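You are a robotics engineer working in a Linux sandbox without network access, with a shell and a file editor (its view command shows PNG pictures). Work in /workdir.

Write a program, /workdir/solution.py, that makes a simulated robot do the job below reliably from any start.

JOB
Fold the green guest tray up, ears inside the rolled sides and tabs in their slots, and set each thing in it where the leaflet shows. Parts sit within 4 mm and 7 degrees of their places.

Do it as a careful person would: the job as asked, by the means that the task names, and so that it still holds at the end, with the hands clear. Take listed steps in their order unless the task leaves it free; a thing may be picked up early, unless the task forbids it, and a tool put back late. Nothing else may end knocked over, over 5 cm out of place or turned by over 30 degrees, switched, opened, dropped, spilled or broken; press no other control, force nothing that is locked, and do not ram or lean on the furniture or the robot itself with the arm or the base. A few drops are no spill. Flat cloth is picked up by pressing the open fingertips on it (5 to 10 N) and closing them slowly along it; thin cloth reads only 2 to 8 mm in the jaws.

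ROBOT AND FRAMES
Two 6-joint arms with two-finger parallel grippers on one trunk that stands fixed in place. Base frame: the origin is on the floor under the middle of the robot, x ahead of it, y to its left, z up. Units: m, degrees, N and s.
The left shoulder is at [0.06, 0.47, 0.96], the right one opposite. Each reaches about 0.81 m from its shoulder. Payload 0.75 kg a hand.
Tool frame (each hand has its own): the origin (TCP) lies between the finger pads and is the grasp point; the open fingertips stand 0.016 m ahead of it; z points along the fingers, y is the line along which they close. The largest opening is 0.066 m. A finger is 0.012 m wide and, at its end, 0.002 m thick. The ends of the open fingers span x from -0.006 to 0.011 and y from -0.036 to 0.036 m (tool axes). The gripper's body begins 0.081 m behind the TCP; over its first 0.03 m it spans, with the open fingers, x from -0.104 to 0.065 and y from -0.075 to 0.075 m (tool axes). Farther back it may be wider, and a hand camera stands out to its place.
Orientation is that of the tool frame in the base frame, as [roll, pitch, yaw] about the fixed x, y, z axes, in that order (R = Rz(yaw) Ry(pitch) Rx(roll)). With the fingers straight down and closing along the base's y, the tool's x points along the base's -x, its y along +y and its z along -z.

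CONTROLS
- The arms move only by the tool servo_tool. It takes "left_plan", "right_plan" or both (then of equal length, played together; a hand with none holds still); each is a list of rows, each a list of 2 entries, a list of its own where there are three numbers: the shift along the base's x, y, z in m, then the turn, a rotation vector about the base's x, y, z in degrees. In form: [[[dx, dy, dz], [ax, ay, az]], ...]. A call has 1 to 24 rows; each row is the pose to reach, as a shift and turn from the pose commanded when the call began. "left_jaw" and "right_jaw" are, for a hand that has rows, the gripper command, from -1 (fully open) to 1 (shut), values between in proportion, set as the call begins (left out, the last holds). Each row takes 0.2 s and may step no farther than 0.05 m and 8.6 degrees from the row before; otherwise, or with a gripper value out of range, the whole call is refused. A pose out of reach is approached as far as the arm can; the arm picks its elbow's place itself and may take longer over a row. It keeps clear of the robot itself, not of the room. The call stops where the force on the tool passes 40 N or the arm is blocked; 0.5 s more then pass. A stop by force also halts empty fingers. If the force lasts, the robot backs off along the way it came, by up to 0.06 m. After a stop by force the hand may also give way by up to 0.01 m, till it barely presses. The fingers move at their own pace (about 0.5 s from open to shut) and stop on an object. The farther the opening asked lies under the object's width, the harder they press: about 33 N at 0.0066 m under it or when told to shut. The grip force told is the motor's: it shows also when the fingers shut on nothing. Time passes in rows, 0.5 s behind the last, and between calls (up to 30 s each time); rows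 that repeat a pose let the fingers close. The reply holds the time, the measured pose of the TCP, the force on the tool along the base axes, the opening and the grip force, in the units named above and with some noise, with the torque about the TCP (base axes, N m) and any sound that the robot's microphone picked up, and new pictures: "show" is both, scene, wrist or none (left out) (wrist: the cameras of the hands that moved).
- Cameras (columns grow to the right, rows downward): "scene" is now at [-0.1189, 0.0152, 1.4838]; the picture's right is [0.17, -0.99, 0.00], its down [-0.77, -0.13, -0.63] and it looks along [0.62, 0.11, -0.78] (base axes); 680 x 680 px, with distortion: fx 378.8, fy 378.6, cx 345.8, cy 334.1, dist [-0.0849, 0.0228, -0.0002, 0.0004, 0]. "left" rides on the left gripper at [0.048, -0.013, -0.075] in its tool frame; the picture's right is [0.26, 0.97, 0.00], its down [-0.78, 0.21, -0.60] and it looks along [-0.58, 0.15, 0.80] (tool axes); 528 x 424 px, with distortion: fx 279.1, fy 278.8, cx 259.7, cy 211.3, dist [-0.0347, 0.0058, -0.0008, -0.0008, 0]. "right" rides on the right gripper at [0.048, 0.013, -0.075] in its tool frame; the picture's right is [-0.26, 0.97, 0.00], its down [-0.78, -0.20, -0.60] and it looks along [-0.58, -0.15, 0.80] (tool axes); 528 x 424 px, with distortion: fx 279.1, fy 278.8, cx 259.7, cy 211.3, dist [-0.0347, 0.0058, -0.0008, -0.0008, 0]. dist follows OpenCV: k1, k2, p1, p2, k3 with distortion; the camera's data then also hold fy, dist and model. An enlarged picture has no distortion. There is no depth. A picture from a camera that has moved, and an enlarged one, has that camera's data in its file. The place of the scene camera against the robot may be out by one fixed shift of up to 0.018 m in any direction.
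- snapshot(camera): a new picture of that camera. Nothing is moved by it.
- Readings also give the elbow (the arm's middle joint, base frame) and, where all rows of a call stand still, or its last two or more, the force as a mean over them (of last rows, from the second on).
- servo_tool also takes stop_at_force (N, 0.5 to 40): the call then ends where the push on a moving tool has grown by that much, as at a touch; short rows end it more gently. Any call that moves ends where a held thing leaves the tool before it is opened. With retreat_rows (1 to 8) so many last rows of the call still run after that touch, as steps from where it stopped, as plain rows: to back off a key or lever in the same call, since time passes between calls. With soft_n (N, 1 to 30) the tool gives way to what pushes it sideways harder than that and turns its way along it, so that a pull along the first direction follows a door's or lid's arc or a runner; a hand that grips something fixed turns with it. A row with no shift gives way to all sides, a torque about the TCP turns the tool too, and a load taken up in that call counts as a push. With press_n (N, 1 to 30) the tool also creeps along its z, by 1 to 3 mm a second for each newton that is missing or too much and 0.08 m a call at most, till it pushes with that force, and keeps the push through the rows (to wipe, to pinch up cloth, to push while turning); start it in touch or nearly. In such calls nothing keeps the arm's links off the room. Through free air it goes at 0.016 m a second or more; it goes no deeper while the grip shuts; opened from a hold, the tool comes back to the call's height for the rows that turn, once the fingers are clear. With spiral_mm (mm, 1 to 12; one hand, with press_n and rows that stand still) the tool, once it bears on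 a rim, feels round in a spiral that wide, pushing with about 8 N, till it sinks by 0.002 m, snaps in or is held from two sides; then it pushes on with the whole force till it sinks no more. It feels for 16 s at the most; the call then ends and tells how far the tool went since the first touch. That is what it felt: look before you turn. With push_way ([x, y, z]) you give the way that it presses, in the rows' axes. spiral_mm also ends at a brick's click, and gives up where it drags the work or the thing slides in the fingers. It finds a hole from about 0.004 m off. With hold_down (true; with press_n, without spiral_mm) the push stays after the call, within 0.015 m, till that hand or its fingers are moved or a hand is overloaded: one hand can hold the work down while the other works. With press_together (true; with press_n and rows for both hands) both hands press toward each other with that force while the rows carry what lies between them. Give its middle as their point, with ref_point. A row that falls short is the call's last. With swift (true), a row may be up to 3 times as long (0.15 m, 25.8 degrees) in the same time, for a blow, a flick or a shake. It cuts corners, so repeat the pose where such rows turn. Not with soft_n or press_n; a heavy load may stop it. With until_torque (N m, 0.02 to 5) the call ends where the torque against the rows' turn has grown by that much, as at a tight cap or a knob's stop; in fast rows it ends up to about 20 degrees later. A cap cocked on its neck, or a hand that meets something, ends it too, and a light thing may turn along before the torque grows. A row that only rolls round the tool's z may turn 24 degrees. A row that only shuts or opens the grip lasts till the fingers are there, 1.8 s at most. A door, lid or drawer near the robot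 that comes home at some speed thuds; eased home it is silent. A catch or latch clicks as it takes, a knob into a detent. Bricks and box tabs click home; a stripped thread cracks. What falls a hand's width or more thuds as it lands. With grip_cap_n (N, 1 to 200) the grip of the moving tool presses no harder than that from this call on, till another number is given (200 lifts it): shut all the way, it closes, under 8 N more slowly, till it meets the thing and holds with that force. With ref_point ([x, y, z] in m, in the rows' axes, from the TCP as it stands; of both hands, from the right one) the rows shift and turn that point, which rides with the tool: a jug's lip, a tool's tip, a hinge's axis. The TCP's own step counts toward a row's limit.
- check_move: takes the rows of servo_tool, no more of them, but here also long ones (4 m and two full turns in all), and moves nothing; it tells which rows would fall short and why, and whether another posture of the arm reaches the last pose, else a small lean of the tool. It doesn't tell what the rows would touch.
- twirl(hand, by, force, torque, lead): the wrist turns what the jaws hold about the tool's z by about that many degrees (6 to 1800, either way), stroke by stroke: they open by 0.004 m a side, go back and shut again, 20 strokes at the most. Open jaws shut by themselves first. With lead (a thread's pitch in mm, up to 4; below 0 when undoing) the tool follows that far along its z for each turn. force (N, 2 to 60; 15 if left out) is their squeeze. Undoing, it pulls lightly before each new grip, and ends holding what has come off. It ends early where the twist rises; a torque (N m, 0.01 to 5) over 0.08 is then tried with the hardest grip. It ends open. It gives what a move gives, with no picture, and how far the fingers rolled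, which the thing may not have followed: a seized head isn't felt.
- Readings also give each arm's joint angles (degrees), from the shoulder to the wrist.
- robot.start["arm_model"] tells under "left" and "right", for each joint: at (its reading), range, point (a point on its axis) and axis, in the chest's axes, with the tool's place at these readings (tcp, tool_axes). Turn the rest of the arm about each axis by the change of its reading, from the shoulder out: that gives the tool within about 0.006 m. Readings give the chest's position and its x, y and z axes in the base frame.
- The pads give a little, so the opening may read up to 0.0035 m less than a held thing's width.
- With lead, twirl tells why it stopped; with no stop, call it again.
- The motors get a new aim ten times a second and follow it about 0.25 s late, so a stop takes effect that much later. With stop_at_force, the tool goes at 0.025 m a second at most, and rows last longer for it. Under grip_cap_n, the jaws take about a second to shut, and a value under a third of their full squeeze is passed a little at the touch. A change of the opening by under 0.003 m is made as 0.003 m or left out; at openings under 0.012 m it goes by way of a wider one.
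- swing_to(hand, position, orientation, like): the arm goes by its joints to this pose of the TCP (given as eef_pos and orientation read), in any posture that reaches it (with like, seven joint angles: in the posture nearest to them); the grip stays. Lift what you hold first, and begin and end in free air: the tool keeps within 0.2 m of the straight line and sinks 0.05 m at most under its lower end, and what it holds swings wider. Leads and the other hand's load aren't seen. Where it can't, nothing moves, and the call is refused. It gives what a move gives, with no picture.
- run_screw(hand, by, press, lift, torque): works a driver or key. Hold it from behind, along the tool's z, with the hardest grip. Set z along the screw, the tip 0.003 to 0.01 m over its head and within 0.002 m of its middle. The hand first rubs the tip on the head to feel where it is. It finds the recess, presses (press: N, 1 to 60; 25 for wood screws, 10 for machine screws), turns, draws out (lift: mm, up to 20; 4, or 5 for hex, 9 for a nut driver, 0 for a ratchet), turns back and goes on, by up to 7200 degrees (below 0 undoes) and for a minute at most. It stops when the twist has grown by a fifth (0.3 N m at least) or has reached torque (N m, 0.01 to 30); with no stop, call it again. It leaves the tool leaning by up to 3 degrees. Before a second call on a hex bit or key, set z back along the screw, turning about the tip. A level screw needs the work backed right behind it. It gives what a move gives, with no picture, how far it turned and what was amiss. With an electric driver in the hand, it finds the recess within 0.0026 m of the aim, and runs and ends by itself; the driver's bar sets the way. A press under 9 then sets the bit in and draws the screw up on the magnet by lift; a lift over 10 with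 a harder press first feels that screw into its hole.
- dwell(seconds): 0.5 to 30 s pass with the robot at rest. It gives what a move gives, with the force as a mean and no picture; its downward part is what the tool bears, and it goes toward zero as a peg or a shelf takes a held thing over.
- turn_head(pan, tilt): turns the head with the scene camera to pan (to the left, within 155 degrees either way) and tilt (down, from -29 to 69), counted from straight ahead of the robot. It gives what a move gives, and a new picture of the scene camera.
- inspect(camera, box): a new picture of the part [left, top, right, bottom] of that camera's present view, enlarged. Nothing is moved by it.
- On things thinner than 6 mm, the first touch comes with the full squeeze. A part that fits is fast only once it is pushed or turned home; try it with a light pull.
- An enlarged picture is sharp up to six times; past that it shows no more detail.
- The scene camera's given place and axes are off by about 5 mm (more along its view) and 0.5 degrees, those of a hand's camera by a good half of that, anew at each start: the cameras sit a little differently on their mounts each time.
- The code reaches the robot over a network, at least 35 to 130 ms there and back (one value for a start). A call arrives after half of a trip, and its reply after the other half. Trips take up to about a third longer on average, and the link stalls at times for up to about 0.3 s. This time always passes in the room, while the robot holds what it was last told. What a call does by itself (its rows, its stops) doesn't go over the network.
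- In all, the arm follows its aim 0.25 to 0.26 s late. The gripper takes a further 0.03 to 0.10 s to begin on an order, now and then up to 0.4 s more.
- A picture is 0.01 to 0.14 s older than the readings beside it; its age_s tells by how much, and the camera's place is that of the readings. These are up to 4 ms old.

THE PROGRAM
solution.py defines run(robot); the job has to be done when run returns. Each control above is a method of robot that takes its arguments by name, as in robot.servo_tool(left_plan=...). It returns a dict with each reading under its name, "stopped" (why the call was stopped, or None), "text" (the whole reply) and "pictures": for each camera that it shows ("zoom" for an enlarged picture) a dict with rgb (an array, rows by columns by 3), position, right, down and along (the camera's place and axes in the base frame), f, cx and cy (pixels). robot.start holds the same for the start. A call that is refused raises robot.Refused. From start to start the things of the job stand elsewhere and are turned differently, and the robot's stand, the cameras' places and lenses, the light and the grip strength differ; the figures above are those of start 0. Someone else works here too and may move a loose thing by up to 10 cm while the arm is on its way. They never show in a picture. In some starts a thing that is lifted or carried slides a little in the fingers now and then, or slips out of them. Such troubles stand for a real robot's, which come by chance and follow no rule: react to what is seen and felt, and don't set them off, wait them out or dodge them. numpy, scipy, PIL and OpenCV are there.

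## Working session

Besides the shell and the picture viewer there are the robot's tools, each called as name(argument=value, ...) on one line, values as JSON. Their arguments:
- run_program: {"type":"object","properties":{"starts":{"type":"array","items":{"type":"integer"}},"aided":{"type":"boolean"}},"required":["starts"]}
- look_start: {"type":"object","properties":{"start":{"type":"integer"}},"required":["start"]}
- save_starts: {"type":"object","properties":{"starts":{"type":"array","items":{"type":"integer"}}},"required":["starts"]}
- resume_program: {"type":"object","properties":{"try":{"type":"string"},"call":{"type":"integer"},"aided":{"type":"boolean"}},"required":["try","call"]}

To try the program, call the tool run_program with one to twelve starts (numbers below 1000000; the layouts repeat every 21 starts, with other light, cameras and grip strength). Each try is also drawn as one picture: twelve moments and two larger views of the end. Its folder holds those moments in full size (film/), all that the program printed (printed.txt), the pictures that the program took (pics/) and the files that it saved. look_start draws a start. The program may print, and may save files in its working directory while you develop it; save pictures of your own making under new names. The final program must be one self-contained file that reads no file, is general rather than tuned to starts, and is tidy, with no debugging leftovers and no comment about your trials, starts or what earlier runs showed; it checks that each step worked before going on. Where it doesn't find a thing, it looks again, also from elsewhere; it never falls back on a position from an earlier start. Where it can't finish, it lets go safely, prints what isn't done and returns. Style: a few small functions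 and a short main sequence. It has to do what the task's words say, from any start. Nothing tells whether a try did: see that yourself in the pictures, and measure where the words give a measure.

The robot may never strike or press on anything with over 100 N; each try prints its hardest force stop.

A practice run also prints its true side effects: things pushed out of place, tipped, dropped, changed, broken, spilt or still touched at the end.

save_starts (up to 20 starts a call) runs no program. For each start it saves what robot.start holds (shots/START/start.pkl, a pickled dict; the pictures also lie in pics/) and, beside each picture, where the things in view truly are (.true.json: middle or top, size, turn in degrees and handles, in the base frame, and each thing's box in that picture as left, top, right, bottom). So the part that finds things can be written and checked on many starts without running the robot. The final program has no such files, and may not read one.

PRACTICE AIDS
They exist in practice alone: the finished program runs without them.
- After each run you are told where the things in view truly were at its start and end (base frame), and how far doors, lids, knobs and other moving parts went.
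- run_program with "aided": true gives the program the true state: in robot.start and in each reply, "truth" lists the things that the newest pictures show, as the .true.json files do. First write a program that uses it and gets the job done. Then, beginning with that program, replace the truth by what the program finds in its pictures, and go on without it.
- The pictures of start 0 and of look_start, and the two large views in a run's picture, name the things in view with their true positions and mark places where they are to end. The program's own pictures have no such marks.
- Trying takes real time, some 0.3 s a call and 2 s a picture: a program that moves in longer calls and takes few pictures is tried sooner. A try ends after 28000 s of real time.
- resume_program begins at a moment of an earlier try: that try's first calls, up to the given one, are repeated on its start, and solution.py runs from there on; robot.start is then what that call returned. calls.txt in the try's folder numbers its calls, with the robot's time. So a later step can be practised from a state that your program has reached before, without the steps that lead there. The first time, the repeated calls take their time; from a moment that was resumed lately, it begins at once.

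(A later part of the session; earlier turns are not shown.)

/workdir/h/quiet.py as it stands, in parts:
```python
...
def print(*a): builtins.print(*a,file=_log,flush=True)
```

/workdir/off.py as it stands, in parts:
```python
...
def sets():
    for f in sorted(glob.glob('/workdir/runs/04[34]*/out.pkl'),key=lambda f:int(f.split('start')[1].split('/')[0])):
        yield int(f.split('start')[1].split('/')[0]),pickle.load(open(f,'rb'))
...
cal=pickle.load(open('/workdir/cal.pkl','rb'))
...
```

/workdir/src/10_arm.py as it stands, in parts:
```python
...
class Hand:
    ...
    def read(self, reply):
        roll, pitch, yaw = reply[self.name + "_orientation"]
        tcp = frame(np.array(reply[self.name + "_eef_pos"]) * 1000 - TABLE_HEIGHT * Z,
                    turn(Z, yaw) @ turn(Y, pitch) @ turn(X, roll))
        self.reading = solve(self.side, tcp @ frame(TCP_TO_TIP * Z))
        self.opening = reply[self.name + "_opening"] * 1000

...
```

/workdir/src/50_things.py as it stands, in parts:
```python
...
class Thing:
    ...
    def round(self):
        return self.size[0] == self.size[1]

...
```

```bash
cd /workdir && cat build.sh ed.py h/harness.py h/watch.py h/quiet.py h/r.py && cat dv.py off.py && cat t33.py t37.py && ls runs | tail -12 && ls runs/067_start13 | head -30
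```

```text
#!/bin/bash
# build.sh [dev scripts]: all of src, then the harness and the given dev scripts
cd /workdir
if [ -z "$1" ]; then cat src/*.py > solution.py; else cat src/*.py h/harness.py > solution.py; for f in "$@"; do cat h/$f.py >> solution.py; done; fi
python3 -m py_compile solution.py
def sub(p,a,b):
    s=open(p).read(); assert a in s,(p,a); open(p,'w').write(s.replace(a,b))
def cut(p,a,b,new):
    s=open(p).read(); i=s.index(a); j=s.index(b,i+1) if b else len(s); open(p,'w').write(s[:i]+new+s[j:])


import pickle, time, os, traceback
np.set_printoptions(precision=1, suppress=True, linewidth=170)
def mm(p): return np.array(p)*1000-TABLE_HEIGHT*Z
class Spy:
    """counts calls, keeps the newest truth and sounds"""
    def __init__(s,robot): s.r=robot; s.start=robot.start; s.n=0; s.T={}; s.fresh={}; s.note(robot.start); s.Refused=robot.Refused; s.clock=0
    def note(s,r):
        s.clock=r.get('clock',0) or getattr(s,'clock',0)
        if 'left_ft_force' in r: s.last=r
        if r.get('truth'):
            s.fresh={t['name'].replace('green guest ',''):t for t in r['truth']}; s.T.update(s.fresh)
    def __getattr__(s,name):
        def f(**k):
            r=getattr(s.r,name)(**k); s.n+=1; s.note(r)
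            if r.get('stopped'): say('STOP',r['stopped'][:60])
            for l in r.get('text','').split('\n'):
                if name in('servo_tool','dwell') and not l.startswith(('left','right','clock','chest','head pan','stop','truth','picture')) and l.strip(): say('SOUND',l[:80],[k for k in r if k in l])
            return r
        return f
D=type('D',(),{})(); D.E=None; D.flip=None; D.data=[]; D.tag='start'; D.spy=None
def say(*a): print('%d|%.0f'%(D.spy.n,D.spy.clock),*a)
def true_name(key):
    f=-1 if D.flip else 1
    fa=lambda v:'front' if v*f<0 else 'back'; si=lambda v:'left' if v*f>0 else 'right'
    if key[0]=='wall': return 'tray %s wall'%fa(key[1])
    if key[0]=='ear': return 'tray %s %s ear'%(si(key[2]),fa(key[1]))
    return 'tray %s %s'%(si(key[1]),{'outer':'outer wall','top':'wall top','inner':'inner wall'}[key[0]])
def true_tray(like):
    t=D.spy.T['tray']; c=mm(t['centre']); yaw=yaw_of(like)+wrap(t['yaw']+90-yaw_of(like),180); P=flat_pose(c[0],c[1],yaw)
    if D.E is None: D.E=like@inverse(P)
    D.flip=abs(wrap(t['yaw']+90-yaw))>90
    return Tray(D.E@P,{k:0. if k=='base' else D.spy.T[true_name(k)]['now'] for k in PANELS})
def true_thing(th):
    t=D.spy.T[th.name]; c=mm(t['centre']); return D.E@flat_pose(c[0],c[1],t['yaw'],c[2]-th.size[2]/2)
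def pxy(P): return '(%.1f %.1f %.1f)'%(P[0,3],P[1,3],yaw_of(P))
def angs(t): return ' '.join('%.0f'%v for k,v in t.angles.items() if k!='base')
def record(kind,view,bench,extra=None):
    if 'tray' not in D.spy.T: return
    t=true_tray(bench.tray.pose)
    D.data.append(dict(kind=kind,tag=D.tag,rgb=view.rgb.astype(np.uint8),clicked=bench.tray.clicked,believed={th.name:th.pose for th in bench.things},focal=view.focal,centre=view.centre,pose=view.pose.copy(),stated=view.stated,
        tray=(t.pose,t.angles),belief=(bench.tray.pose.copy(),dict(bench.tray.angles)),flip=D.flip,things={th.name:true_thing(th) for th in bench.things if th.name in D.spy.T},
        tilts={th.name:D.spy.T[th.name].get('tilt') for th in bench.things if th.name in D.spy.T},
        room=(bench.edge,bench.board,bench.leaflet,bench.right_end),extra=extra,n=D.spy.n))
def dump(): pickle.dump(D.data,open('data.pkl','wb'))
def checkpoint(bench):
    rig=bench.rig
    st=dict(hands=[h.__dict__ for h in rig.hands],scene_error=rig.scene_error,scene_picture=rig.scene_picture,tray=(bench.tray.pose,bench.tray.angles,bench.tray.clicked,bench.tray.printed),things=[t.pose for t in bench.things],
        rest={k:v for k,v in bench.__dict__.items() if k not in('rig','tray','things','missed')},E=D.E,n=D.spy.n,T=D.spy.T)
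    pickle.dump(st,open('ck%d.pkl'%D.spy.n,'wb'))
def restore(spy,path):
    if not isinstance(path,str):
        key=lambda T:np.array([v for n in sorted(spy.T) if n in T for v in list(T[n].get('centre',[0,0,0]))]) if all(n in T for n in spy.T) else 9e9
        path=min(('/workdir/runs/%s.pkl'%p for p in path),key=lambda p:np.abs(key(pickle.load(open(p,'rb'))['T'])-key(spy.T)).sum()); print(path)
    st=pickle.load(open(path,'rb')); rig=Rig.__new__(Rig); rig.robot=spy; rig.clicks=0; rig.hands=[Hand.__new__(Hand) for _ in 'lr']
    for h,d in zip(rig.hands,st['hands']): h.__dict__.update(d)
    rig.scene_error,rig.scene_picture=st['scene_error'],st['scene_picture']; things=leaflet_things()
    for t,p in zip(things,st['things']): t.pose=p
    b=Bench.__new__(Bench); b.__dict__.update(st['rest']); b.rig,b.tray,b.things=rig,Tray(*st['tray']),things; rig.back=b.edge+230; D.E=st['E']; spy.n=st['n']; spy.T={**st['T'],**spy.T}
    return b
def traced(f):
    def g(bench,*a):
        D.tag=f.__name__+''.join(' '+(x.name if isinstance(x,Thing) else str(x)) for x in a if isinstance(x,(int,list,Thing))); checkpoint(bench); say('>',D.tag,pxy(a[1].goal) if f.__name__=='carry' else ''); return f(bench,*a)
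    return g
for _n in 'slide shift fold_wall crease_back_wall fold_ear crease_end roll_end carry'.split(): globals()[_n]=traced(globals()[_n])
_make=Bench.make
def make(self,move):
    if move.room<2: say('  room %.0f'%move.room,move.side)
    return _make(self,move)
Bench.make=make
_settle=Rig.settle; D.settles=[]
def settle(self,hand,step):
    e0=apart(hand.pose,step.pose); n=D.spy.n; _settle(self,hand,step); D.settles.append((*e0,*apart(hand.pose,step.pose),D.spy.n-n,hand.joints[4],hand.joints[2],D.spy.n))
Rig.settle=settle
def dump(): pickle.dump(D.data,open('data.pkl','wb')); pickle.dump(D.settles,open('settles.pkl','wb'))
_look,_check_tray,_check_thing,_survey,_run,_zoom,_hand_view,_spot,_measure,_fit_pose,_advance=look,check_tray,check_thing,survey,run,Rig.zoom,Rig.hand_view,spot,measure_tray,fit_pose,advance
D.views=[]; D.scores={}; D.bench=None
def zoom(self,*a): v=_zoom(self,*a); D.views.append(v); return v
def hand_view(self,*a): v=_hand_view(self,*a); D.views.append(copy(v)); return v
def spot(b,v,th,*a):
    r=_spot(b,v,th,*a); D.scores[th.name]=max(D.scores.get(th.name,0),r[0]); return r
def measure_tray(v,t,k): p=v.pose.copy(); r=_measure(v,t,k); v.pose=p; D.shares.append(r); return r
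def fit_pose(*a): D.share=_fit_pose(*a); return D.share
Rig.zoom,Rig.hand_view=zoom,hand_view
def look(b):
    D.views=[]; D.scores={}; D.shares=[]; D.bench=b; t0=time.process_time()
    try: _look(b)
    finally:
        for k,v in enumerate(D.views): record('scene' if k==0 else 'tile',v,b)
    o='  look %s sh %s sc %s %s p%d %.0fs'%(pxy(b.tray.pose),np.round(D.shares,2).tolist(),' '.join('%.2f'%s for s in D.scores.values()),angs(b.tray),b.tray.printed,time.process_time()-t0)
    if 'tray' in D.spy.T:
        t=true_tray(b.tray.pose); da=max(abs(t.angles[k]-b.tray.angles[k]) for k in PANELS)
        o+=' err %s'%pxy(inverse(t.pose)@b.tray.pose)+(' TRUE '+angs(t) if da>6 else '')
        for th in b.things:
            if th.name not in D.spy.T: continue
            P=true_thing(th); tilt=D.spy.T[th.name]['tilt']
            if apart(P,th.pose)[0]>4 or tilt>2: o+=' [%s off %s tilt %s]'%(th.name,(th.pose-P)[:3,3],tilt)
    say(o)
    for th in b.things:
        if b.tray.finished and th.name in D.tag and b.tray.holds(th.pose[:3,3]):
            G=place_of(th,b.tray); o='    %s seen %s'%(th.name,pxy(inverse(G)@th.turned_like(th.pose,G)))
            if th.name in D.spy.T: G=place_of(th,replace(t,printed=b.tray.printed)); o+=' true %s'%pxy(inverse(G)@th.turned_like(true_thing(th),G))
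            say(o)
def check_tray(b,hand):
    D.views=[]; b0=copy(b); D.share=-1
    try: c=_check_tray(b,hand)
    except Setback: say('  tray check failed %.2f'%D.share); raise
    finally: record('hover',D.views[0],b0,hand.name)
    e=inverse(true_tray(b.tray.pose).pose)@b.tray.pose if 'tray' in D.spy.T else np.eye(4)
    if D.share<0.65 or apart(e,np.eye(4))[0]>3.5 or D.tag.startswith('carry'): say('  tray check %.2f'%D.share,'corr',pxy(inverse(b0.tray.pose)@b.tray.pose),'err',pxy(e))
    return c
def check_thing(b,hand,th):
    D.views=[]; D.scores={}; p=th.pose
    try: c=_check_thing(b,hand,th)
    except Setback: say('  thing check failed',D.scores); raise
    finally: record('thing',D.views[0],b,(hand.name,th.name,p))
    say('  thing check %.2f'%D.scores[th.name],hand.name,'corr',(th.pose-p)[:2,3],'err',(th.pose-true_thing(th))[:2,3] if th.name in D.spy.T else '')
    return c
def survey(rig):
    if RESUME:
        b=restore(D.spy,RESUME); rig.__dict__.update(b.rig.__dict__); b.rig=rig; return b
    b=_survey(rig); say('edge %.0f board %.0f right %.0f place'%(b.edge,b.board,b.right_end),pxy(b.place),'leaflet',pxy(b.leaflet)); return b
class Enough(BaseException): pass
D.count={}
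def advance(b):
    D.count[D.tag]=D.count.get(D.tag,0)+1
    if D.tag.startswith(UNTIL) or D.count[D.tag]>7: look(b); raise Enough
    return _advance(b)
def run(robot):
    D.spy=Spy(robot)
    try: _run(D.spy)
    except Enough: pass
    except Exception: print(traceback.format_exc()[-1500:])
    finally:
        dump(); say('end')
        if D.bench: checkpoint(D.bench)
RESUME=None
UNTIL='zzz'
import builtins
_log=open('log.txt','w')
def print(*a): builtins.print(*a,file=_log,flush=True)
RESUME='/workdir/runs/065_start11/ck116.pkl'
UNTIL='fold_wall'
FILM='fold_wall'
SKIP=1
STOP=14
SITE=lambda side:wall_site(-1,side)
exec(open('/workdir/off.py').read())
def load(run):
    return [d for f in sorted(glob.glob(f'/workdir/runs/{run}*/data.pkl')) for d in [dict(x,run=f.split('/')[-2]) for x in pickle.load(open(f,'rb'))]]
def view_of(d):
    v=View.__new__(View); v.rgb=d['rgb'].astype(np.float32); v.focal,v.centre,v.pose,v.stated=d['focal'],d['centre'],d['pose'].copy(),d['stated']; return v
def wire(v,tray,im=None,col=(255,0,255)):
    im=np.clip(v.rgb,0,255).astype(np.uint8).copy() if im is None else im
    for p in tray.polygons(): cv2.polylines(im,[np.round(v.project(p)*16).astype(np.int32)],True,col,1,cv2.LINE_AA,4)
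    return im
def label(im,t): cv2.putText(im,t,(4,16),0,0.55,(255,255,0),2); return im
def bench_at(path):
    st=pickle.load(open(path,'rb')); rig=NoRig(); things=leaflet_things()
    for h,d in zip(rig.hands,st['hands']): h.__dict__.update(d)
    for t,p in zip(things,st['things']): t.pose=p
    b=Bench.__new__(Bench); b.__dict__.update(st['rest']); b.rig,b.tray,b.things=rig,Tray(*st['tray']),things; return b
def why(side,steps,obs,touch):
    w=[]
    for i,step in enumerate(steps):
        j=solve(side,step.pose); w.append((602-np.linalg.norm(shoulder_to_wrist(side,step.pose)),'reach',i))
        w+=[(v,'lo%d'%k,i) for k,v in enumerate(j-JOINT_LOW)]+[(v,'hi%d'%k,i) for k,v in enumerate(JOINT_HIGH-j)]
        P=hand_points(step); w+=[(b.distance(P),'hand' if isinstance(b,OtherHand) else 'box%d'%k,i) for k,b in enumerate(obs)]+[(b.distance(P[:len(BODY)]),'pan%d'%k,i) for k,b in enumerate(touch)]
    return '%d:%s@%d'%min(w)
def explain(b,f,*a):
    def approach(hand,options):
        options=list(options); o=b.rig.other(hand); obs=b.obstacles()+([OtherHand(o.st)] if getattr(o,'st',None) else []); touch=b.panels(PADDING)+[b.table()]
        print(' '.join('%d/'%k+why(hand.side,moved(st,b.tray.pose),obs,touch) for k,st in enumerate(options)))
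        st,room=roomiest(options,lambda st:margin(hand.side,moved(st,b.tray.pose),obs,touch),2); hand.st=st[-1].moved(b.tray.pose); return st
    b.approach=approach; f(b,*a)
import glob,pickle,sys,time
exec(''.join(open(f).read() for f in sorted(glob.glob('/workdir/src/*.py'))))
np.set_printoptions(precision=2, suppress=True, linewidth=170)
def sets():
    for f in sorted(glob.glob('/workdir/runs/04[34]*/out.pkl'),key=lambda f:int(f.split('start')[1].split('/')[0])):
        yield int(f.split('start')[1].split('/')[0]),pickle.load(open(f,'rb'))
def truths(*rs):
    T={}
    for r in rs:
        for t in r.get('truth') or []: T[t['name'].replace('green guest ','')]=t
    return T
def mm(p): return np.array(p)*1000-TABLE_HEIGHT*Z
def mont(ims,c,name='m',k=1):
    ims=[cv2.resize(np.clip(i,0,255).astype(np.uint8),None,fx=k,fy=k,interpolation=cv2.INTER_AREA) for i in ims]
    h,w=max(i.shape[0] for i in ims),max(i.shape[1] for i in ims); o=np.zeros((h*((len(ims)+c-1)//c),w*c,3),np.uint8)
    for n,i in enumerate(ims): o[n//c*h:n//c*h+i.shape[0],n%c*w:n%c*w+i.shape[1]]=i
    cv2.imwrite(f'/workdir/pics/{name}.png',o[:,:,::-1])
def dots(im,P,col,r=0):
    for u,v in np.round(P).astype(int):
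        if 0<=u<im.shape[1] and 0<=v<im.shape[0]: im[max(v-r,0):v+r+1,max(u-r,0):u+r+1]=col
class FakeRobot:
    def __init__(s,d): s.start=d['start']
def calib(d,idx=(0,1,2,3,5,6,7,8)):
    rig=Rig(FakeRobot(d)); tray=Tray(np.eye(4))
    roughly_place(View(d['scene']['pictures']['scene']),tray); rough=tray.pose.copy()
    scene=View(d['zooms'][0]['pictures']['zoom']); shots={}
    for k,h in enumerate(rig.hands):
        shots[h]=[(View(r['pictures'][n]),q) for n,q,r in [d['hand'][10*k+i] for i in idx]]
        for v,q in shots[h]: v.pose=h.camera(q,v.stated)
    shares=calibrate(rig,tray,scene,shots)
    return rig,tray,scene,shots,shares,rough
cal=pickle.load(open('/workdir/cal.pkl','rb'))
def true_error(s,T):
    c=mm(T['tray']['centre']); return flat_pose(c[0],c[1],wrap(T['tray']['yaw']+90,180))@inverse(cal[s][2])
def crop(v,P,size=80,n=150,im=None):
    u=v.project(P); w=v.focal[0]*size/((P-v.eye)@v.pose[:3,2])
    return cv2.resize(cv2.getRectSubPix(v.rgb if im is None else im,(int(w),int(w)),tuple(map(float,u))),(n,n),interpolation=cv2.INTER_CUBIC)
def solid(t,shrink=1.5):
    l,w,h=np.array(t['size'])*1000; c=mm(t['centre']); P=flat_pose(c[0],c[1],t['yaw'])
    if l==w:
        h=50 if h>50 else h; a=np.arange(0,360,15); return apply(P,np.vstack([np.c_[cos(a)*(l/2-shrink),sin(a)*(l/2-shrink),z+0*a] for z in (shrink,h-shrink)]))
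    return apply(P,np.array(list(product((-l/2+shrink,l/2-shrink),(-w/2+shrink,w/2-shrink),(shrink,h-shrink)))))
def hullmask(v,P):
    m=np.zeros(v.rgb.shape[:2],np.uint8); cv2.fillConvexPoly(m,cv2.convexHull(v.project(P).astype(np.float32)).astype(int),1); return m>0
import json
def layout(s):
    T={}
    for f in glob.glob(f'/workdir/shots/{s}/pics/*.true.json'):
        for t in json.load(open(f))['things']: T[t['name'].replace('green guest ','')]=t
    for f in glob.glob(f'/workdir/runs/04[2-4]*_start{s}/out.pkl'):
        d=pickle.load(open(f,'rb'))
        if 'zooms' in d: T={**truths(d['start'],d['scene'],*d['zooms'],*[h[2] for h in d['hand']]),**T}
    return T
class NoRig(Rig):
    def __init__(s): super().__init__(FakeRobot({'start':pickle.load(open('/workdir/shots/0/start.pkl','rb'))}))
    def travel(s,*a): pass
    def follow(s,*a): pass
def true_bench(s,LAY=pickle.load(open('/workdir/layouts.pkl','rb'))):
    T=LAY[s]; things=leaflet_things(); c=mm(T['tray']['centre'])
    for th in things: p=mm(T[th.name]['centre']); th.pose=flat_pose(p[0],p[1],T[th.name]['yaw'])
    if 'small trim ring' in T: edge,board=mm(T['small trim ring']['centre'])[:2]-[72,44]
    else: edge={2:350,3:350,5:300,8:300,16:300}[s]; board=np.ceil((max(t.pose[1,3] for t in things)+10)/50)*50+25
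    l=T.get('guest tray leaflet'); L=flat_pose(*mm(l['centre'])[:2],l['yaw']+90)@frame([-57,0,0]) if l else flat_pose(edge+275,c[1]+10,0)
    for f in glob.glob(f'/workdir/runs/06[5-9]_start{s}/ck*.pkl')[:1]:
        st=pickle.load(open(f,'rb')); L=inverse(st['E'])@st['rest']['leaflet']
    b=Bench(NoRig(),Tray(flat_pose(c[0],c[1],wrap(T["tray"]["yaw"]+90,180))),things,edge,board,L,min(t.pose[1,3] for t in things)-8); b.check_tray=lambda h:None
    return b
def why(side,steps,boxes):
    w=[]
    for i,step in enumerate(steps):
        j=solve(side,step.pose); w.append((602-np.linalg.norm(shoulder_to_wrist(side,step.pose)),'reach',i))
        w+=[(v,'lo%d'%k,i) for k,v in enumerate(j-JOINT_LOW)]+[(v,'hi%d'%k,i) for k,v in enumerate(JOINT_HIGH-j)]
        P=hand_points(step); w+=[(b.distance(P),'box%d'%k,i) for k,b in enumerate(boxes)]
    m=min(w); return '%d:%s@%d'%m
exec(open('dv.py').read())
LOG=[]
_choose=Bench.choose
def choose(self,side,options,beside=()):
    options=list(options); m=_choose(self,side,options,beside); m.k=[x is m.steps for x in options].index(True); m.beside=beside; return m
def make(self,m):
    obs=self.obstacles(padding=8)+[OtherHand(st.moved(self.tray.pose)) for st in m.beside]
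    LOG.append('LR'[m.side<0]+str(m.k)+('/'+why(m.side,moved(m.steps,self.tray.pose),obs,self.panels(1)+[self.table()]) if m.room<2 else ''))
Bench.choose,Bench.make=choose,make
def carry(b,t,plan): LOG.append('%s(%d,%d)r%d'%(t.name.split()[-1][:4],plan.goal[0,3]-b.edge,plan.goal[1,3],plan.room)); t.pose=plan.goal
def look(b): pass
def one(s):
    b=true_bench(s%100); b.tray.printed=BACK if s>=100 or s==13 else FRONT; b.place=folding_place(b); out='%d e%d y%d'%(s,b.edge,b.place[1,3]); t0=time.time()
    def up(d): b.tray.angles=b.tray.angles|d
    def wrapf(n,f,eff):
        def g(b,*a):
            LOG.append('|'+n)
            if 'fold' in sys.argv: f(b,*a)
            eff(*a)
        return g
    G=globals()
    if 'orig' not in G: G['orig']={n:G[n] for n in 'slide shift fold_wall crease_back_wall fold_ear crease_end roll_end'.split()}
    def setp(g): b.tray.pose=g
    def lock(s): up({('outer',s):90,('top',s):90,('inner',s):90,('wall',1):89,('wall',-1):89}); b.tray.clicked=b.tray.clicked|{s}
    for n,sh,eff in (('slide','S',setp),('shift','M',setp),('fold_wall','F',lambda f:up({('wall',f):88,('ear',f,1):-12,('ear',f,-1):-12})),('crease_back_wall','CB',lambda:up({('wall',1):22})),
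        ('fold_ear','E',lambda f,s:up({('ear',f,s):86})),('crease_end','CE',lambda s:up({('outer',s):36})),('roll_end','L',lock)):
        G[n]=wrapf(sh,orig[n],eff)
    LOG.clear()
    try:
        for _ in range(40):
            if advance(b) or b.tray.finished and 'fill' not in sys.argv: break
    except Setback as e: LOG.append('SETBACK '+str(e))
    return out+' '+' '.join(l for l in LOG if 'fold' in sys.argv or l[0]!='|')+' %.0fs'%(time.time()-t0)
from multiprocessing import Pool
with Pool(2) as p:
    for o in p.imap(one,eval(sys.argv[1])): print(o,flush=True)
exec(open('dv.py').read())
D=[d for r in sys.argv[1].split(',') for d in load(r) if d['kind']=='scene']
def angs(t): return ' '.join('%.0f'%v for k,v in t.angles.items() if k!='base')
def one(i):
    d=D[i]; v=view_of(d); T=Tray(*d['tray']); t=Tray(d['belief'][0].copy(),dict(d['belief'][1])); t0=time.time()
    if d['tag'].startswith(('slide','shift')): roughly_place(v,t); r=inverse(T.pose)@t.pose; d['tag']+=' rough %s %.0f'%(r[:2,3].round(),yaw_of(r))
    share=measure_tray(v,t,[]); e=inverse(T.pose)@t.pose
    da=np.array([t.angles[k]-T.angles[k] for k in PANELS if k!='base'])
    bad=np.abs(da[:2]).max()>3 or np.abs(da[2:6]).max()>8 or np.abs(da[[6,9]]).max()>3 or max(abs(t.rolled(s)-T.rolled(s)) for s in (1,-1))>12 or np.abs(e[:2,3]).max()>2.5 or share<0.6
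    return bad,'%d %s %s sh %.2f e %s %.1f | %s | %s %.1fs'%(i,d['run'],d['tag'],share,e[:2,3].round(1),yaw_of(e),angs(T),angs(t),time.time()-t0),np.r_[e[:2,3],yaw_of(e),da,share]
from multiprocessing import Pool
idx=[i for i in range(len(D)) if not(D[i]['tag'].startswith('carry') and D[i]['tray'][1]['top',-1]>50)][::int(sys.argv[2])]
with Pool(2) as p: R=p.map(one,idx)
for b,s,_ in R:
    if b or len(sys.argv)>3: print(s)
E=np.array([r[2] for r in R if not r[0]]); print(len(R),len(E),'mean',E.mean(0),'\nsd',E.std(0))
065_start5
065_start6
065_start8
066_start11
067_start1
067_start11
067_start13
067_start15
067_start18
067_start4
067_start7
067_start9
calls.txt
ck111.pkl
ck122.pkl
ck134.pkl
ck146.pkl
ck170.pkl
ck189.pkl
ck221.pkl
ck237.pkl
ck261.pkl
ck274.pkl
ck296.pkl
ck310.pkl
ck330.pkl
ck343.pkl
ck356.pkl
ck372.pkl
ck60.pkl
ck86.pkl
ck98.pkl
data.pkl
film
film.png
log.txt
pics
printed.txt
settles.pkl
solution.py
```

```bash
cd /workdir && for s in 11 13 1 4 7 9 15 18; do echo "== $s"; cut -c1-200 runs/067_start$s/log.txt | head -42; done
```

```text
== 11
55|101 edge 255 board 428 right -167 place (367.1 90.0 0.0) leaflet (527.0 101.1 1.7)
59|136   look (394.9 68.3 10.1) sh [0.93] sc 0.53 0.61 0.61 0.72 0.82 0 0 0 0 0 0 0 0 0 0 0 0 p1 11s err (0.0 0.0 -0.0)
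59|136 > carry mouthwash (465.1 -166.6 90.0)
62|158   thing check 0.73 right corr [ 0. -0.] err [0.3 0.9]
82|206   look (394.9 68.3 10.1) sh [0.93] sc 0.54 0.60 0.60 0.72 0.82 0 0 0 0 0 0 0 0 0 0 0 0 p1 13s err (-0.0 -0.0 -0.0)
82|206 > carry cotton pad box (305.1 -146.6 90.0)
84|225   thing check 0.70 right corr [ 0.9 -0.2] err [0.7 0.1]
98|254   look (394.9 68.3 10.1) sh [0.93] sc 0.54 0.60 0.57 0.72 0.82 0 0 0 0 0 0 0 0 0 0 0 0 p1 12s err (-0.0 0.0 -0.0)
98|254 > slide 
111|290   look (361.8 78.0 10.2) sh [0.93] sc 0.55 0.62 0.60 0.70 0.82 0 0 0 0 0 0 0 0 0 0 0 0 p1 14s err (-0.1 -0.1 0.1)
111|290 > slide 
122|324   look (352.2 80.9 9.7) sh [0.92] sc 0.54 0.61 0.60 0.72 0.82 0 0 0 0 0 0 0 0 0 0 0 0 p1 15s err (0.2 -0.3 0.5)
122|324 > slide 
133|360   look (349.9 83.6 9.0) sh [0.93] sc 0.54 0.60 0.57 0.72 0.82 0 0 0 0 0 0 0 0 0 0 0 0 p1 15s err (0.0 0.5 -0.1)
133|360 > slide 
145|397   look (349.5 83.9 8.9) sh [0.93] sc 0.54 0.60 0.62 0.73 0.82 0 0 0 0 0 0 0 0 0 0 0 0 p1 14s err (-0.4 -0.2 -0.3)
145|397 > slide 
154|429   look (348.4 84.7 8.6) sh [0.93] sc 0.53 0.61 0.59 0.71 0.82 0 0 0 0 0 0 0 0 0 0 0 0 p1 15s err (-0.4 0.6 0.4)
154|429 > slide 
163|463   look (347.7 85.5 8.2) sh [0.92] sc 0.54 0.60 0.62 0.71 0.82 0 0 0 0 0 0 0 0 0 0 0 0 p1 14s err (-0.1 0.4 0.1)
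163|463 > slide 
173|497   look (347.4 85.9 8.1) sh [0.92] sc 0.55 0.60 0.56 0.73 0.82 0 0 0 0 0 0 0 0 0 0 0 0 p1 14s err (-0.5 -0.2 -0.0)
173|497 > slide 
183|530   look (347.7 85.5 8.1) sh [0.93] sc 0.54 0.61 0.56 0.71 0.82 0 0 0 0 0 0 0 0 0 0 0 0 p1 14s err (-0.1 0.4 -0.1)
183|530 end
== 13
56|105 edge 298 board 377 right -202 place (385.0 40.0 0.0) leaflet (564.6 22.9 1.7)
60|141   look (443.8 25.6 2.0) sh [0.94] sc 0.52 0.61 0.68 0.79 0.78 0 0 0 0 0 0 0 0 0 0 0 0 p1 11s err (0.0 -0.0 0.0)
60|141 > carry mouthwash (508.0 -192.4 90.0)
63|163   thing check 0.70 right corr [0.5 0. ] err [1.2 0.2]
86|214   look (443.8 25.6 2.0) sh [0.94] sc 0.56 0.62 0.69 0.80 0.78 0 0 0 0 0 0 0 0 0 0 0 0 p1 12s err (0.0 -0.0 0.0)
86|214 > slide 
98|251   look (406.5 31.7 2.9) sh [0.94] sc 0.54 0.62 0.71 0.79 0.77 0 0 0 0 0 0 0 0 0 0 0 0 p1 14s err (-0.3 0.1 -0.0)
98|251 > slide 
111|290   look (395.6 34.4 3.2) sh [0.93] sc 0.54 0.63 0.70 0.79 0.78 0 0 0 0 0 0 0 0 0 0 0 0 p1 11s err (-0.2 -0.2 0.2)
111|290 > slide 
122|323   look (390.6 36.8 3.2) sh [0.93] sc 0.53 0.62 0.69 0.81 0.78 0 0 0 0 0 0 0 0 0 0 0 0 p1 14s err (-0.3 0.2 0.2)
122|323 > slide 
134|360   look (389.3 38.0 3.0) sh [0.94] sc 0.54 0.63 0.67 0.77 0.78 0 0 0 0 0 0 0 0 0 0 0 0 p1 14s err (-0.5 0.4 0.1)
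134|360 > slide 
146|397   look (388.8 38.5 2.9) sh [0.93] sc 0.53 0.62 0.67 0.77 0.78 0 0 4 0 0 0 0 0 0 0 0 0 p1 15s err (-0.1 -0.2 -0.1)
146|397 > fold_wall -1 
170|472   look (398.1 35.5 -1.8) sh [0.97] sc 0.54 0.63 0.69 0.79 0.78 81 0 0 0 0 0 0 0 0 0 0 0 p1 15s err (0.3 -0.2 0.3)
170|472 > shift 
189|518   look (385.5 39.8 -0.3) sh [0.97] sc 0.55 0.62 0.69 0.78 0.78 81 0 -2 -1 0 0 0 0 0 0 0 0 p-1 15s err (-0.4 0.1 -0.3)
189|518 > crease_back_wall 
221|604   look (386.0 37.4 -0.4) sh [0.96] sc 0.55 0.62 0.69 0.80 0.78 81 52 -2 -1 12 8 0 0 0 1 0 0 p1 14s err (0.2 -0.2 -0.3) TRUE 81 23 -1 -1 1 0 1 -0 -0 1 0 0
221|604 > fold_wall 1 
223|625   tray check 0.63 corr (-2.8 1.7 0.2) err (-2.6 1.5 -0.1)
230|638   tray check failed 0.22
Setback: the tray is not where it was
237|653   look (383.6 35.8 -0.4) sh [0.96] sc 0.54 0.63 0.68 0.77 0.78 81 52 -2 -1 12 8 0 0 0 1 0 0 p1 13s err (-0.2 0.1 -0.4) TRUE 81 23 -1 -1 0 0 0 -0 -0 0 0 -0
237|653 > fold_wall 1 
243|682   tray check 0.25 corr (0.0 0.0 0.0) err (-2.5 1.2 -0.2)
261|724   look (383.4 35.3 -0.4) sh [0.96] sc 0.55 0.62 0.68 0.77 0.78 81 52 -2 -1 12 8 0 0 0 1 0 0 p1 14s err (-0.4 -0.4 -0.3) TRUE 81 23 -1 -1 0 0 0 -0 -0 0 -0 -0
261|724 > fold_wall 1 
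267|753   tray check failed 0.28
Setback: the tray is not where it was
274|768   look (380.6 33.2 -0.4) sh [0.96] sc 0.54 0.63 0.70 0.77 0.77 81 52 -2 -1 12 8 0 0 0 1 0 0 p-1 10s err (-0.2 -0.4 -0.4) TRUE 81 23 -1 -1 0 0 0 -0 -0 0 -0 -0
274|768 > fold_wall 1 
280|794   tray check 0.25 corr (0.0 0.0 0.0) err (-2.2 1.2 -0.2)
296|833   look (380.5 32.8 -0.4) sh [0.96] sc 0.54 0.63 0.70 0.80 0.77 81 52 -2 -1 12 8 0 0 0 1 0 0 p-1 10s err (-0.3 0.1 -0.4) TRUE 81 23 -1 -1 0 0 0 -0 -0 0 -0 -0
296|833 > fold_wall 1 
303|860   tray check failed 0.24
Setback: the tray is not where it was
310|874   look (378.2 30.8 -0.5) sh [0.96] sc 0.54 0.62 0.66 0.77 0.77 81 52 -2 -1 12 8 0 0 0 1 0 0 p-1 11s err (-0.6 0.1 0.6) TRUE 81 23 -1 -1 0 0 0 -0 -0 0 -0 -0
310|874 > fold_wall 1 
317|903   tray check 0.24 corr (0.0 0.0 -0.0) err (-3.1 0.5 0.7)
== 1
61|107 edge 345 board 428 right -161 place (411.0 65.0 0.0) leaflet (623.3 123.0 2.6)
65|142   look (479.5 153.0 13.6) sh [0.93] sc 0.55 0.56 0.55 0.70 0.63 0 0 0 0 0 0 0 0 0 0 0 0 p1 12s err (0.0 0.0 0.0) [lip balm tin off [ 2.3  0.6 -1. ] tilt 4]
65|142 > carry lip balm tin (485.0 389.2 90.0)
68|163   thing check 0.52 left corr [-2.  -2.5] err [ 0.3 -1.9]
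93|202   look (479.4 153.1 13.7) sh [0.94] sc 0.55 0.56 0.54 0.69 0.76 0 0 0 0 0 0 0 0 0 0 0 0 p1 14s err (0.8 -0.1 -0.9)
93|202 > carry cotton pad box (505.0 -160.8 90.0)
95|221   thing check 0.74 right corr [ 1.1 -0.5] err [-1.3  0.9]
114|255   look (479.3 153.1 13.7) sh [0.93] sc 0.52 0.55 0.63 0.69 0.76 0 0 0 0 0 0 0 0 0 0 0 0 p1 14s err (0.8 -0.1 -0.9)
114|255 > slide 
126|293   look (460.0 85.1 14.1) sh [0.93] sc 0.49 0.56 0.63 0.70 0.76 0 0 0 0 0 0 0 0 0 0 0 0 p1 11s err (-0.1 0.4 -0.4)
126|293 > slide 
139|328   look (450.1 66.4 14.5) sh [0.93] sc 0.51 0.55 0.63 0.70 0.76 0 0 3 0 0 0 0 0 0 0 0 0 p1 12s err (-0.1 0.7 -0.0)
139|328 > slide 
151|363   look (447.4 64.6 14.3) sh [0.93] sc 0.51 0.55 0.64 0.70 0.77 0 0 3 0 0 0 0 0 0 0 0 0 p1 14s err (0.2 0.9 -0.3)
151|363 > slide 
164|401   look (445.8 63.4 14.2) sh [0.92] sc 0.52 0.55 0.64 0.70 0.76 0 0 3 0 0 0 0 0 0 0 0 0 p1 14s err (-0.5 0.9 -0.4)
164|401 > slide 
177|439   look (444.5 62.5 14.1) sh [0.93] sc 0.49 0.55 0.66 0.70 0.76 0 0 3 0 0 0 0 0 0 0 0 0 p1 15s err (0.3 0.8 -0.5)
177|439 > slide 
190|478   look (443.7 61.9 14.0) sh [0.92] sc 0.51 0.56 0.64 0.70 0.76 0 0 3 0 0 0 0 0 0 0 0 0 p1 14s err (-0.6 0.5 -0.6)
190|478 > slide 
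200|513   look (443.1 61.4 13.8) sh [0.93] sc 0.52 0.55 0.63 0.70 0.76 0 0 3 0 0 0 0 0 0 0 0 0 p1 14s err (-0.2 0.9 -0.8)
200|513 > slide 
210|548   look (443.1 60.8 13.7) sh [0.92] sc 0.51 0.55 0.63 0.70 0.77 0 0 3 0 0 0 0 0 0 0 0 0 p1 13s err (-0.3 0.3 -0.8)
210|548 end
== 4
55|99 edge 303 board 424 right -158 place (385.0 80.0 0.0) leaflet (577.4 98.2 -1.3)
59|134   look (445.3 88.4 -14.4) sh [0.93] sc 0.56 0.60 0.63 0.72 0.80 0 0 0 0 0 0 0 0 0 0 0 0 p1 12s err (0.0 -0.0 0.0)
59|134 > carry mouthwash (503.0 -158.4 90.0)
62|156   thing check 0.78 right corr [-0.8 -0.9] err [ 0.3 -0.4]
82|204   look (445.2 88.3 -14.4) sh [0.92] sc 0.57 0.63 0.63 0.72 0.79 0 0 0 0 0 0 0 0 0 0 0 0 p1 13s err (-0.0 -0.0 -0.0)
82|204 > carry cotton pad box (383.0 -158.4 90.0)
84|222   thing check 0.68 right corr [0.4 0. ] err [ 1.5 -0.2]
103|257   look (445.3 88.4 -14.4) sh [0.93] sc 0.56 0.61 0.61 0.72 0.79 0 0 0 0 0 0 0 0 0 0 0 0 p1 13s err (0.0 -0.0 -0.0)
103|257 > slide 
115|293   look (407.0 84.0 -12.5) sh [0.92] sc 0.56 0.59 0.60 0.70 0.79 0 0 0 3 0 0 0 0 0 0 0 0 p1 14s err (-0.3 0.3 -0.1)
115|293 > slide 
125|326   look (393.9 81.4 -11.7) sh [0.92] sc 0.58 0.62 0.62 0.74 0.79 0 0 0 0 0 0 0 0 0 0 0 0 p1 14s err (-0.2 -0.4 0.7)
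125|326 > slide 
136|361   look (392.9 79.6 -11.6) sh [0.91] sc 0.57 0.63 0.61 0.75 0.79 0 0 0 0 0 0 0 0 0 0 0 0 p1 14s err (-0.3 -0.2 0.8)
136|361 > slide 
147|397   look (392.9 79.0 -11.6) sh [0.91] sc 0.57 0.63 0.61 0.70 0.79 0 0 0 0 0 0 0 0 0 0 0 0 p1 15s err (-0.3 0.2 0.8)
147|397 > slide 
157|431   look (392.8 78.5 -11.6) sh [0.91] sc 0.58 0.62 0.62 0.73 0.79 0 0 0 0 0 0 0 0 0 0 0 0 p1 14s err (-0.3 -0.3 0.8)
157|431 > slide 
167|465   look (392.7 77.9 -11.5) sh [0.92] sc 0.57 0.62 0.60 0.70 0.79 0 0 0 0 0 0 0 0 0 0 0 0 p1 14s err (-0.5 0.1 0.9)
167|465 > slide 
177|499   look (392.9 77.1 -11.5) sh [0.92] sc 0.57 0.59 0.62 0.73 0.79 0 0 0 0 0 0 0 0 0 0 0 0 p1 13s err (-0.2 -0.7 -0.1)
177|499 > slide 
187|532   look (393.1 76.5 -11.5) sh [0.92] sc 0.56 0.60 0.62 0.70 0.79 0 0 0 0 0 0 0 0 0 0 0 0 p1 13s err (-0.1 -0.2 -0.1)
187|532 end
== 7
51|99 edge 351 board 225 right -359 place (416.9 -60.0 0.0) leaflet (623.2 -98.3 -2.0)
55|133   look (453.1 -74.1 -16.1) sh [0.94] sc 0.58 0.63 0.65 0.76 0.76 0 0 0 4 0 0 0 0 0 0 0 0 p1 12s err (0.0 0.0 -0.0)
55|133 > carry guest soap (440.9 181.1 90.0)
58|155   thing check 0.79 left corr [0.5 0.9] err [-0.3 -0.4]
79|193   look (453.1 -74.1 -16.1) sh [0.93] sc 0.59 0.62 0.66 0.70 0.77 0 0 0 4 0 0 0 0 0 0 0 0 p1 13s err (0.0 -0.0 -0.0)
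79|193 > slide 
92|230   look (449.8 -56.8 -16.3) sh [0.92] sc 0.57 0.61 0.68 0.68 0.77 0 0 0 4 0 0 0 0 0 0 0 0 p1 13s err (-0.4 0.1 -0.2)
92|230 > slide 
104|266   look (449.3 -55.9 -16.2) sh [0.93] sc 0.57 0.63 0.66 0.69 0.77 0 0 0 1 0 0 0 0 0 0 0 0 p1 13s err (0.1 0.2 -0.1)
104|266 > slide 
114|300   look (449.4 -55.5 -16.2) sh [0.93] sc 0.58 0.63 0.68 0.70 0.76 0 0 0 1 0 0 0 0 0 0 0 0 p1 14s err (-0.6 -0.6 -0.1)
114|300 > slide 
127|338   look (449.1 -55.4 -16.1) sh [0.93] sc 0.58 0.62 0.67 0.69 0.77 0 0 0 1 0 0 0 0 0 0 0 0 p1 14s err (0.1 -0.4 -0.0)
127|338 > slide 
137|374   look (449.0 -55.0 -16.1) sh [0.93] sc 0.57 0.60 0.67 0.69 0.76 0 0 0 1 0 0 0 0 0 0 0 0 p1 15s err (-0.1 -0.0 0.0)
137|374 > slide 
150|413   look (448.4 -55.2 -16.0) sh [0.93] sc 0.57 0.64 0.68 0.69 0.77 0 0 0 1 0 0 0 0 0 0 0 0 p1 14s err (-0.6 -0.4 0.1)
150|413 > slide 
160|449   look (448.7 -54.6 -16.0) sh [0.93] sc 0.58 0.62 0.68 0.70 0.76 0 0 0 1 0 0 0 0 0 0 0 0 p1 15s err (-0.5 0.3 0.1)
160|449 > slide 
172|487   look (448.4 -54.5 -15.9) sh [0.93] sc 0.57 0.60 0.67 0.71 0.76 0 0 0 1 0 0 0 0 0 0 0 0 p1 14s err (-0.6 -0.6 0.3)
172|487 end
== 9
Setback: the leaflet does not show
Setback: the leaflet does not show
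Setback: the leaflet does not show
Not done: folding and filling the tray (the tries are used up).
148|337 end
== 15
58|104 edge 304 board 276 right -300 place (385.0 -30.0 0.0) leaflet (584.0 -27.3 -1.7)
62|140   look (434.2 -67.8 -6.4) sh [0.94] sc 0.51 0.57 0.68 0.73 0.87 0 0 0 0 0 0 0 0 0 0 0 0 p1 12s err (0.0 0.0 -0.0)
62|140 > slide 
74|176   look (409.5 -35.4 -6.9) sh [0.94] sc 0.50 0.57 0.69 0.70 0.87 0 0 0 0 0 0 0 0 0 0 0 0 p1 13s err (0.2 -0.7 0.5)
74|176 > slide 
85|210   look (396.9 -24.9 -6.8) sh [0.93] sc 0.50 0.57 0.69 0.70 0.87 0 0 0 0 0 0 0 0 0 0 0 0 p1 14s err (0.5 -0.3 0.6)
85|210 > slide 
97|246   look (395.3 -27.0 -6.4) sh [0.93] sc 0.51 0.57 0.68 0.70 0.87 0 0 0 0 0 0 0 0 0 0 0 0 p1 12s err (-0.1 -0.4 -0.0)
97|246 > slide 
109|282   look (395.0 -27.2 -6.2) sh [0.93] sc 0.50 0.56 0.67 0.70 0.87 0 0 0 0 0 0 0 0 0 0 0 0 p1 13s err (-0.4 -0.7 0.1)
109|282 > slide 
119|316   look (394.6 -27.6 -6.0) sh [0.93] sc 0.51 0.57 0.68 0.70 0.87 0 0 0 0 0 0 0 0 0 0 0 0 p1 14s err (0.2 -1.1 0.3)
119|316 > slide 
131|353   look (394.7 -27.5 -6.0) sh [0.93] sc 0.50 0.57 0.68 0.70 0.88 0 0 0 0 0 0 0 0 0 0 0 0 p1 15s err (0.3 -1.0 0.4)
131|353 > slide 
141|388   look (394.6 -27.7 -5.9) sh [0.93] sc 0.51 0.57 0.68 0.72 0.87 0 0 0 0 0 0 0 0 0 0 0 0 p1 14s err (0.2 -1.1 0.4)
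141|388 > slide 
153|425   look (394.9 -27.3 -5.9) sh [0.93] sc 0.51 0.57 0.68 0.70 0.87 0 0 0 0 0 0 0 0 0 0 0 0 p1 14s err (0.5 -0.7 0.4)
153|425 end
== 18
58|103 edge 356 board 275 right -314 place (422.0 -30.0 0.0) leaflet (631.1 -32.4 2.6)
62|140   look (487.8 -24.3 -1.2) sh [0.94] sc 0.57 0.61 0.73 0.81 0.87 0 0 0 0 0 0 0 0 0 0 0 0 p1 11s err (0.0 0.0 -0.0)
62|140 > slide 
76|177   look (455.9 -22.7 -1.6) sh [0.94] sc 0.58 0.60 0.73 0.81 0.87 0 0 0 0 0 0 0 0 0 0 0 0 p1 12s err (-0.8 0.5 -0.4)
76|177 > slide 
79|196   tray check 0.84 corr (0.6 3.5 0.1) err (-0.2 4.1 -0.3)
90|215   look (448.4 -26.3 -1.5) sh [0.94] sc 0.59 0.61 0.72 0.81 0.87 0 0 0 0 0 0 0 0 0 0 0 0 p1 13s err (-0.3 -0.1 -0.3)
90|215 > slide 
104|254   look (446.2 -29.4 -1.2) sh [0.94] sc 0.58 0.59 0.72 0.81 0.86 0 0 0 0 0 0 0 0 0 0 0 0 p1 12s err (-0.6 0.7 0.0)
104|254 > fold_wall -1 
114|286   tray check 0.72 corr (-0.6 5.4 -0.1) err (-2.0 3.8 -0.1)
131|328   look (451.5 -24.8 1.1) sh [0.87] sc 0.59 0.59 0.73 0.81 0.87 84 0 -1 -1 0 0 0 0 0 0 0 0 p-1 13s err (-0.2 0.4 -0.7)
131|328 > shift 
133|346   tray check 0.92 corr (-0.4 3.3 0.0) err (-0.5 3.8 -0.7)
145|366   look (423.1 -29.8 -0.1) sh [0.87] sc 0.59 0.59 0.73 0.81 0.87 83 0 -1 -1 0 0 0 0 0 0 0 0 p-1 15s err (-0.7 0.3 0.2)
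145|366 > crease_back_wall 
167|441   look (424.8 -29.7 -0.7) sh [0.87] sc 0.59 0.59 0.73 0.81 0.87 83 56 -1 -1 8 8 1 0 0 1 0 0 p-1 15s err (-0.9 0.4 -0.5) TRUE 82 23 -0 -0 0 0 1 -0 -0 0 -0 -0
167|441 > fold_wall 1 
176|475   tray check failed 0.36
Setback: the tray is not where it was
183|490   look (421.2 -27.2 -0.5) sh [0.87] sc 0.59 0.59 0.73 0.81 0.87 83 56 -1 -1 8 8 1 0 0 1 0 0 p-1 15s err (-1.6 0.9 -0.3) TRUE 82 23 -0 -0 0 0 0 -0 -0 0 -0 -0
183|490 > fold_wall 1 
189|522   tray check 0.35 corr (0.0 0.0 0.0) err (-2.1 1.0 -0.2)
203|559   look (421.2 -26.6 -0.5) sh [0.87] sc 0.59 0.59 0.72 0.81 0.87 83 56 -1 -1 8 8 1 0 0 1 0 0 p-1 15s err (-1.5 0.5 -0.3) TRUE 82 23 -0 -0 0 0 0 -0 -0 0 -0 -0
203|559 > fold_wall 1 
212|593   tray check failed 0.36
Setback: the tray is not where it was
219|607   look (417.7 -24.0 -0.3) sh [0.86] sc 0.59 0.59 0.73 0.81 0.87 83 55 -1 -1 8 8 1 0 0 1 0 0 p-1 14s err (-1.1 0.1 -0.1) TRUE 82 23 -0 -0 0 0 0 -0 -0 0 -0 -0
219|607 > fold_wall 1 
227|640   tray check 0.36 corr (0.0 0.0 0.0) err (-1.6 1.5 0.0)
242|678   look (418.0 -23.5 -0.3) sh [0.86] sc 0.59 0.58 0.73 0.81 0.87 83 55 -1 -1 8 8 1 0 0 1 0 0 p-1 14s err (-1.8 0.5 -0.1) TRUE 82 23 -0 -0 0 0 0 -0 -0 0 -0 -0
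242|678 > fold_wall 1 
244|698   tray check 0.94 corr (-0.9 1.9 0.2) err (-2.6 2.5 0.1)
251|711   tray check failed 0.37
Setback: the tray is not where it was
258|726   look (414.7 -21.7 -0.1) sh [0.87] sc 0.59 0.59 0.73 0.81 0.87 83 55 -1 -1 8 8 1 0 0 1 0 0 p-1 15s err (-1.1 0.4 0.1) TRUE 82 24 -0 -0 0 0 0 -0 -0 1 -0 -0
258|726 > fold_wall 1 
267|759   tray check 0.36 corr (0.0 0.0 0.0) err (-1.6 0.7 0.2)
283|798   look (415.0 -21.2 -0.1) sh [0.86] sc 0.60 0.59 0.73 0.81 0.87 83 55 -1 -1 8 8 1 0 0 1 0 0 p-1 10s err (-0.8 0.9 0.1) TRUE 82 24 -0 -0 0 0 0 -0 -0 0 -0 -0
283|798 > fold_wall 1 
290|825   tray check failed 0.36
Setback: the tray is not where it was
```

```bash
cd /workdir && grep -l leaflet_pose t*.py; python3 - <<'E'
exec(open('dv.py').read())
for s,d in list(sets())[:2]:
    print(s,d.keys(),[z['pictures']['zoom']['rgb'].shape for z in d['zooms']],[round(z['pictures']['zoom']['f']) for z in d['zooms']])
print(cal[0])
E
cat $(grep -l leaflet_pose t*.py | tail -1); ls runs/067_start9/pics | tail -30
```

```text
t23.py
0 dict_keys(['start', 'zooms', 'hand', 'scene']) [(680, 680, 3), (680, 680, 3), (680, 680, 3), (680, 680, 3), (680, 680, 3)] [1343, 748, 1508, 1556, 1260]
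1 dict_keys(['start', 'zooms', 'hand', 'log', 'scene']) [(680, 680, 3), (680, 680, 3), (680, 680, 3), (680, 680, 3), (680, 680, 3)] [1325, 738, 1487, 1543, 1247]
(array([[ 1.  ,  0.01, -0.  ,  5.75],
       [-0.01,  1.  , -0.01, 17.91],
       [ 0.  ,  0.01,  1.  ,  5.74],
       [ 0.  ,  0.  ,  0.  ,  1.  ]]), [(array([-1.1 ,  0.65, -0.45,  2.12, -3.12,  2.97]), array([[ 1.  ,  0.  , -0.01, -2.88],
       [-0.  ,  1.  ,  0.01, -1.37],
       [ 0.01, -0.01,  1.  ,  2.89],
       [ 0.  ,  0.  ,  0.  ,  1.  ]]), array([[ 1.  , -0.  ,  0.01, -2.06],
       [ 0.  ,  1.  ,  0.  ,  0.42],
       [-0.01, -0.  ,  1.  ,  1.93],
       [ 0.  ,  0.  ,  0.  ,  1.  ]])), (array([-0.01,  0.49, -0.76, -0.46,  1.58,  0.  ]), array([[ 1.  ,  0.  , -0.01,  4.82],
       [ 0.  ,  1.  ,  0.  , -2.11],
       [ 0.01, -0.  ,  1.  , -3.92],
       [ 0.  ,  0.  ,  0.  ,  1.  ]]), array([[ 1.  , -0.  ,  0.  ,  0.23],
       [ 0.  ,  1.  , -0.  ,  1.33],
       [-0.  ,  0.  ,  1.  ,  0.16],
       [ 0.  ,  0.  ,  0.  ,  1.  ]]))], array([[  1.  ,  -0.05,   0.  , 507.03],
       [  0.05,   1.  ,   0.  ,  94.9 ],
       [  0.  ,   0.  ,   1.  ,   0.  ],
       [  0.  ,   0.  ,   0.  ,   1.  ]]))
exec(open('off.py').read())
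things=leaflet_things(); ims=[]
for s,d in sets():
    T=truths(d['start'],d['scene'],*d['zooms']); E=true_error(s,T); line=''
    wide=View(d['zooms'][1]['pictures']['zoom'],E@cal[s][0]); tray=Tray(E@cal[s][2]); c0=tray.pose[:3,3]; ring=mm(T['small trim ring']['centre'])
    edge=table_edge(wide,c0); board=board_edge(wide,c0,edge); L=leaflet_pose(wide,tray); t=[t for k,t in T.items() if 'leaflet' in k and 'tray' in k]
    0 and print(s,'edge %.1f board %.1f'%(edge-ring[0]+72,board-ring[1]+44),L[:2,3]-[edge,0],round(yaw_of(L),1),t and (apply(inverse(L),mm(t[0]['centre'])),t[0]['yaw']+90))
    for k in (1,2):
      line+='\n  '
      for th in things:
        t=T[th.name]; c=mm(t['centre']); v=View(d['zooms'][1 if k==1 else 2 if c[1]>T['tray']['centre'][1]*1000 else 3]['pictures']['zoom'],E@cal[s][0])
        blind=v.paint([np.array([[edge,board-1,0],[edge+420,board-1,0],[edge+420,board+600,0],[edge,board+600,0]])])
        P=spot(v,th,blind,*((np.array([edge+190,c0[1],0]),(200,450)) if k==1 else (c,(25,25))))
        if P is None or abs(P[:2,3]-c[:2]).max()>6:
            im=v.rgb.copy(); m=coloured(v,*(th.hues or (0,0,1)))&~blind; im[m&grown(~m,1)]=(0,0,255); im[blind]*=0.7; ims.append(crop(v,c,130,250,im))
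        line+='| %.2f   NONE              '%spot.scores[0] if P is None else '| %.2f %.2f %4.1f %4.1f %4.1f'%(*spot.scores[:2],*(P[:2,3]-c[:2]),0 if th.round else wrap(yaw_of(P)-t['yaw'],180))
    print(line[1:])
ims and mont(ims,6)
134_left.json
134_left.png
140_left.json
140_left.png
142_left.json
142_left.png
144_left.json
144_left.png
150_left.json
150_left.png
152_left.json
152_left.png
158_right.json
158_right.png
160_right.json
160_right.png
162_right.json
162_right.png
165_right.json
165_right.png
167_right.json
167_right.png
169_right.json
169_right.png
171_right.json
171_right.png
174_right.json
174_right.png
176_zoom.json
176_zoom.png
```

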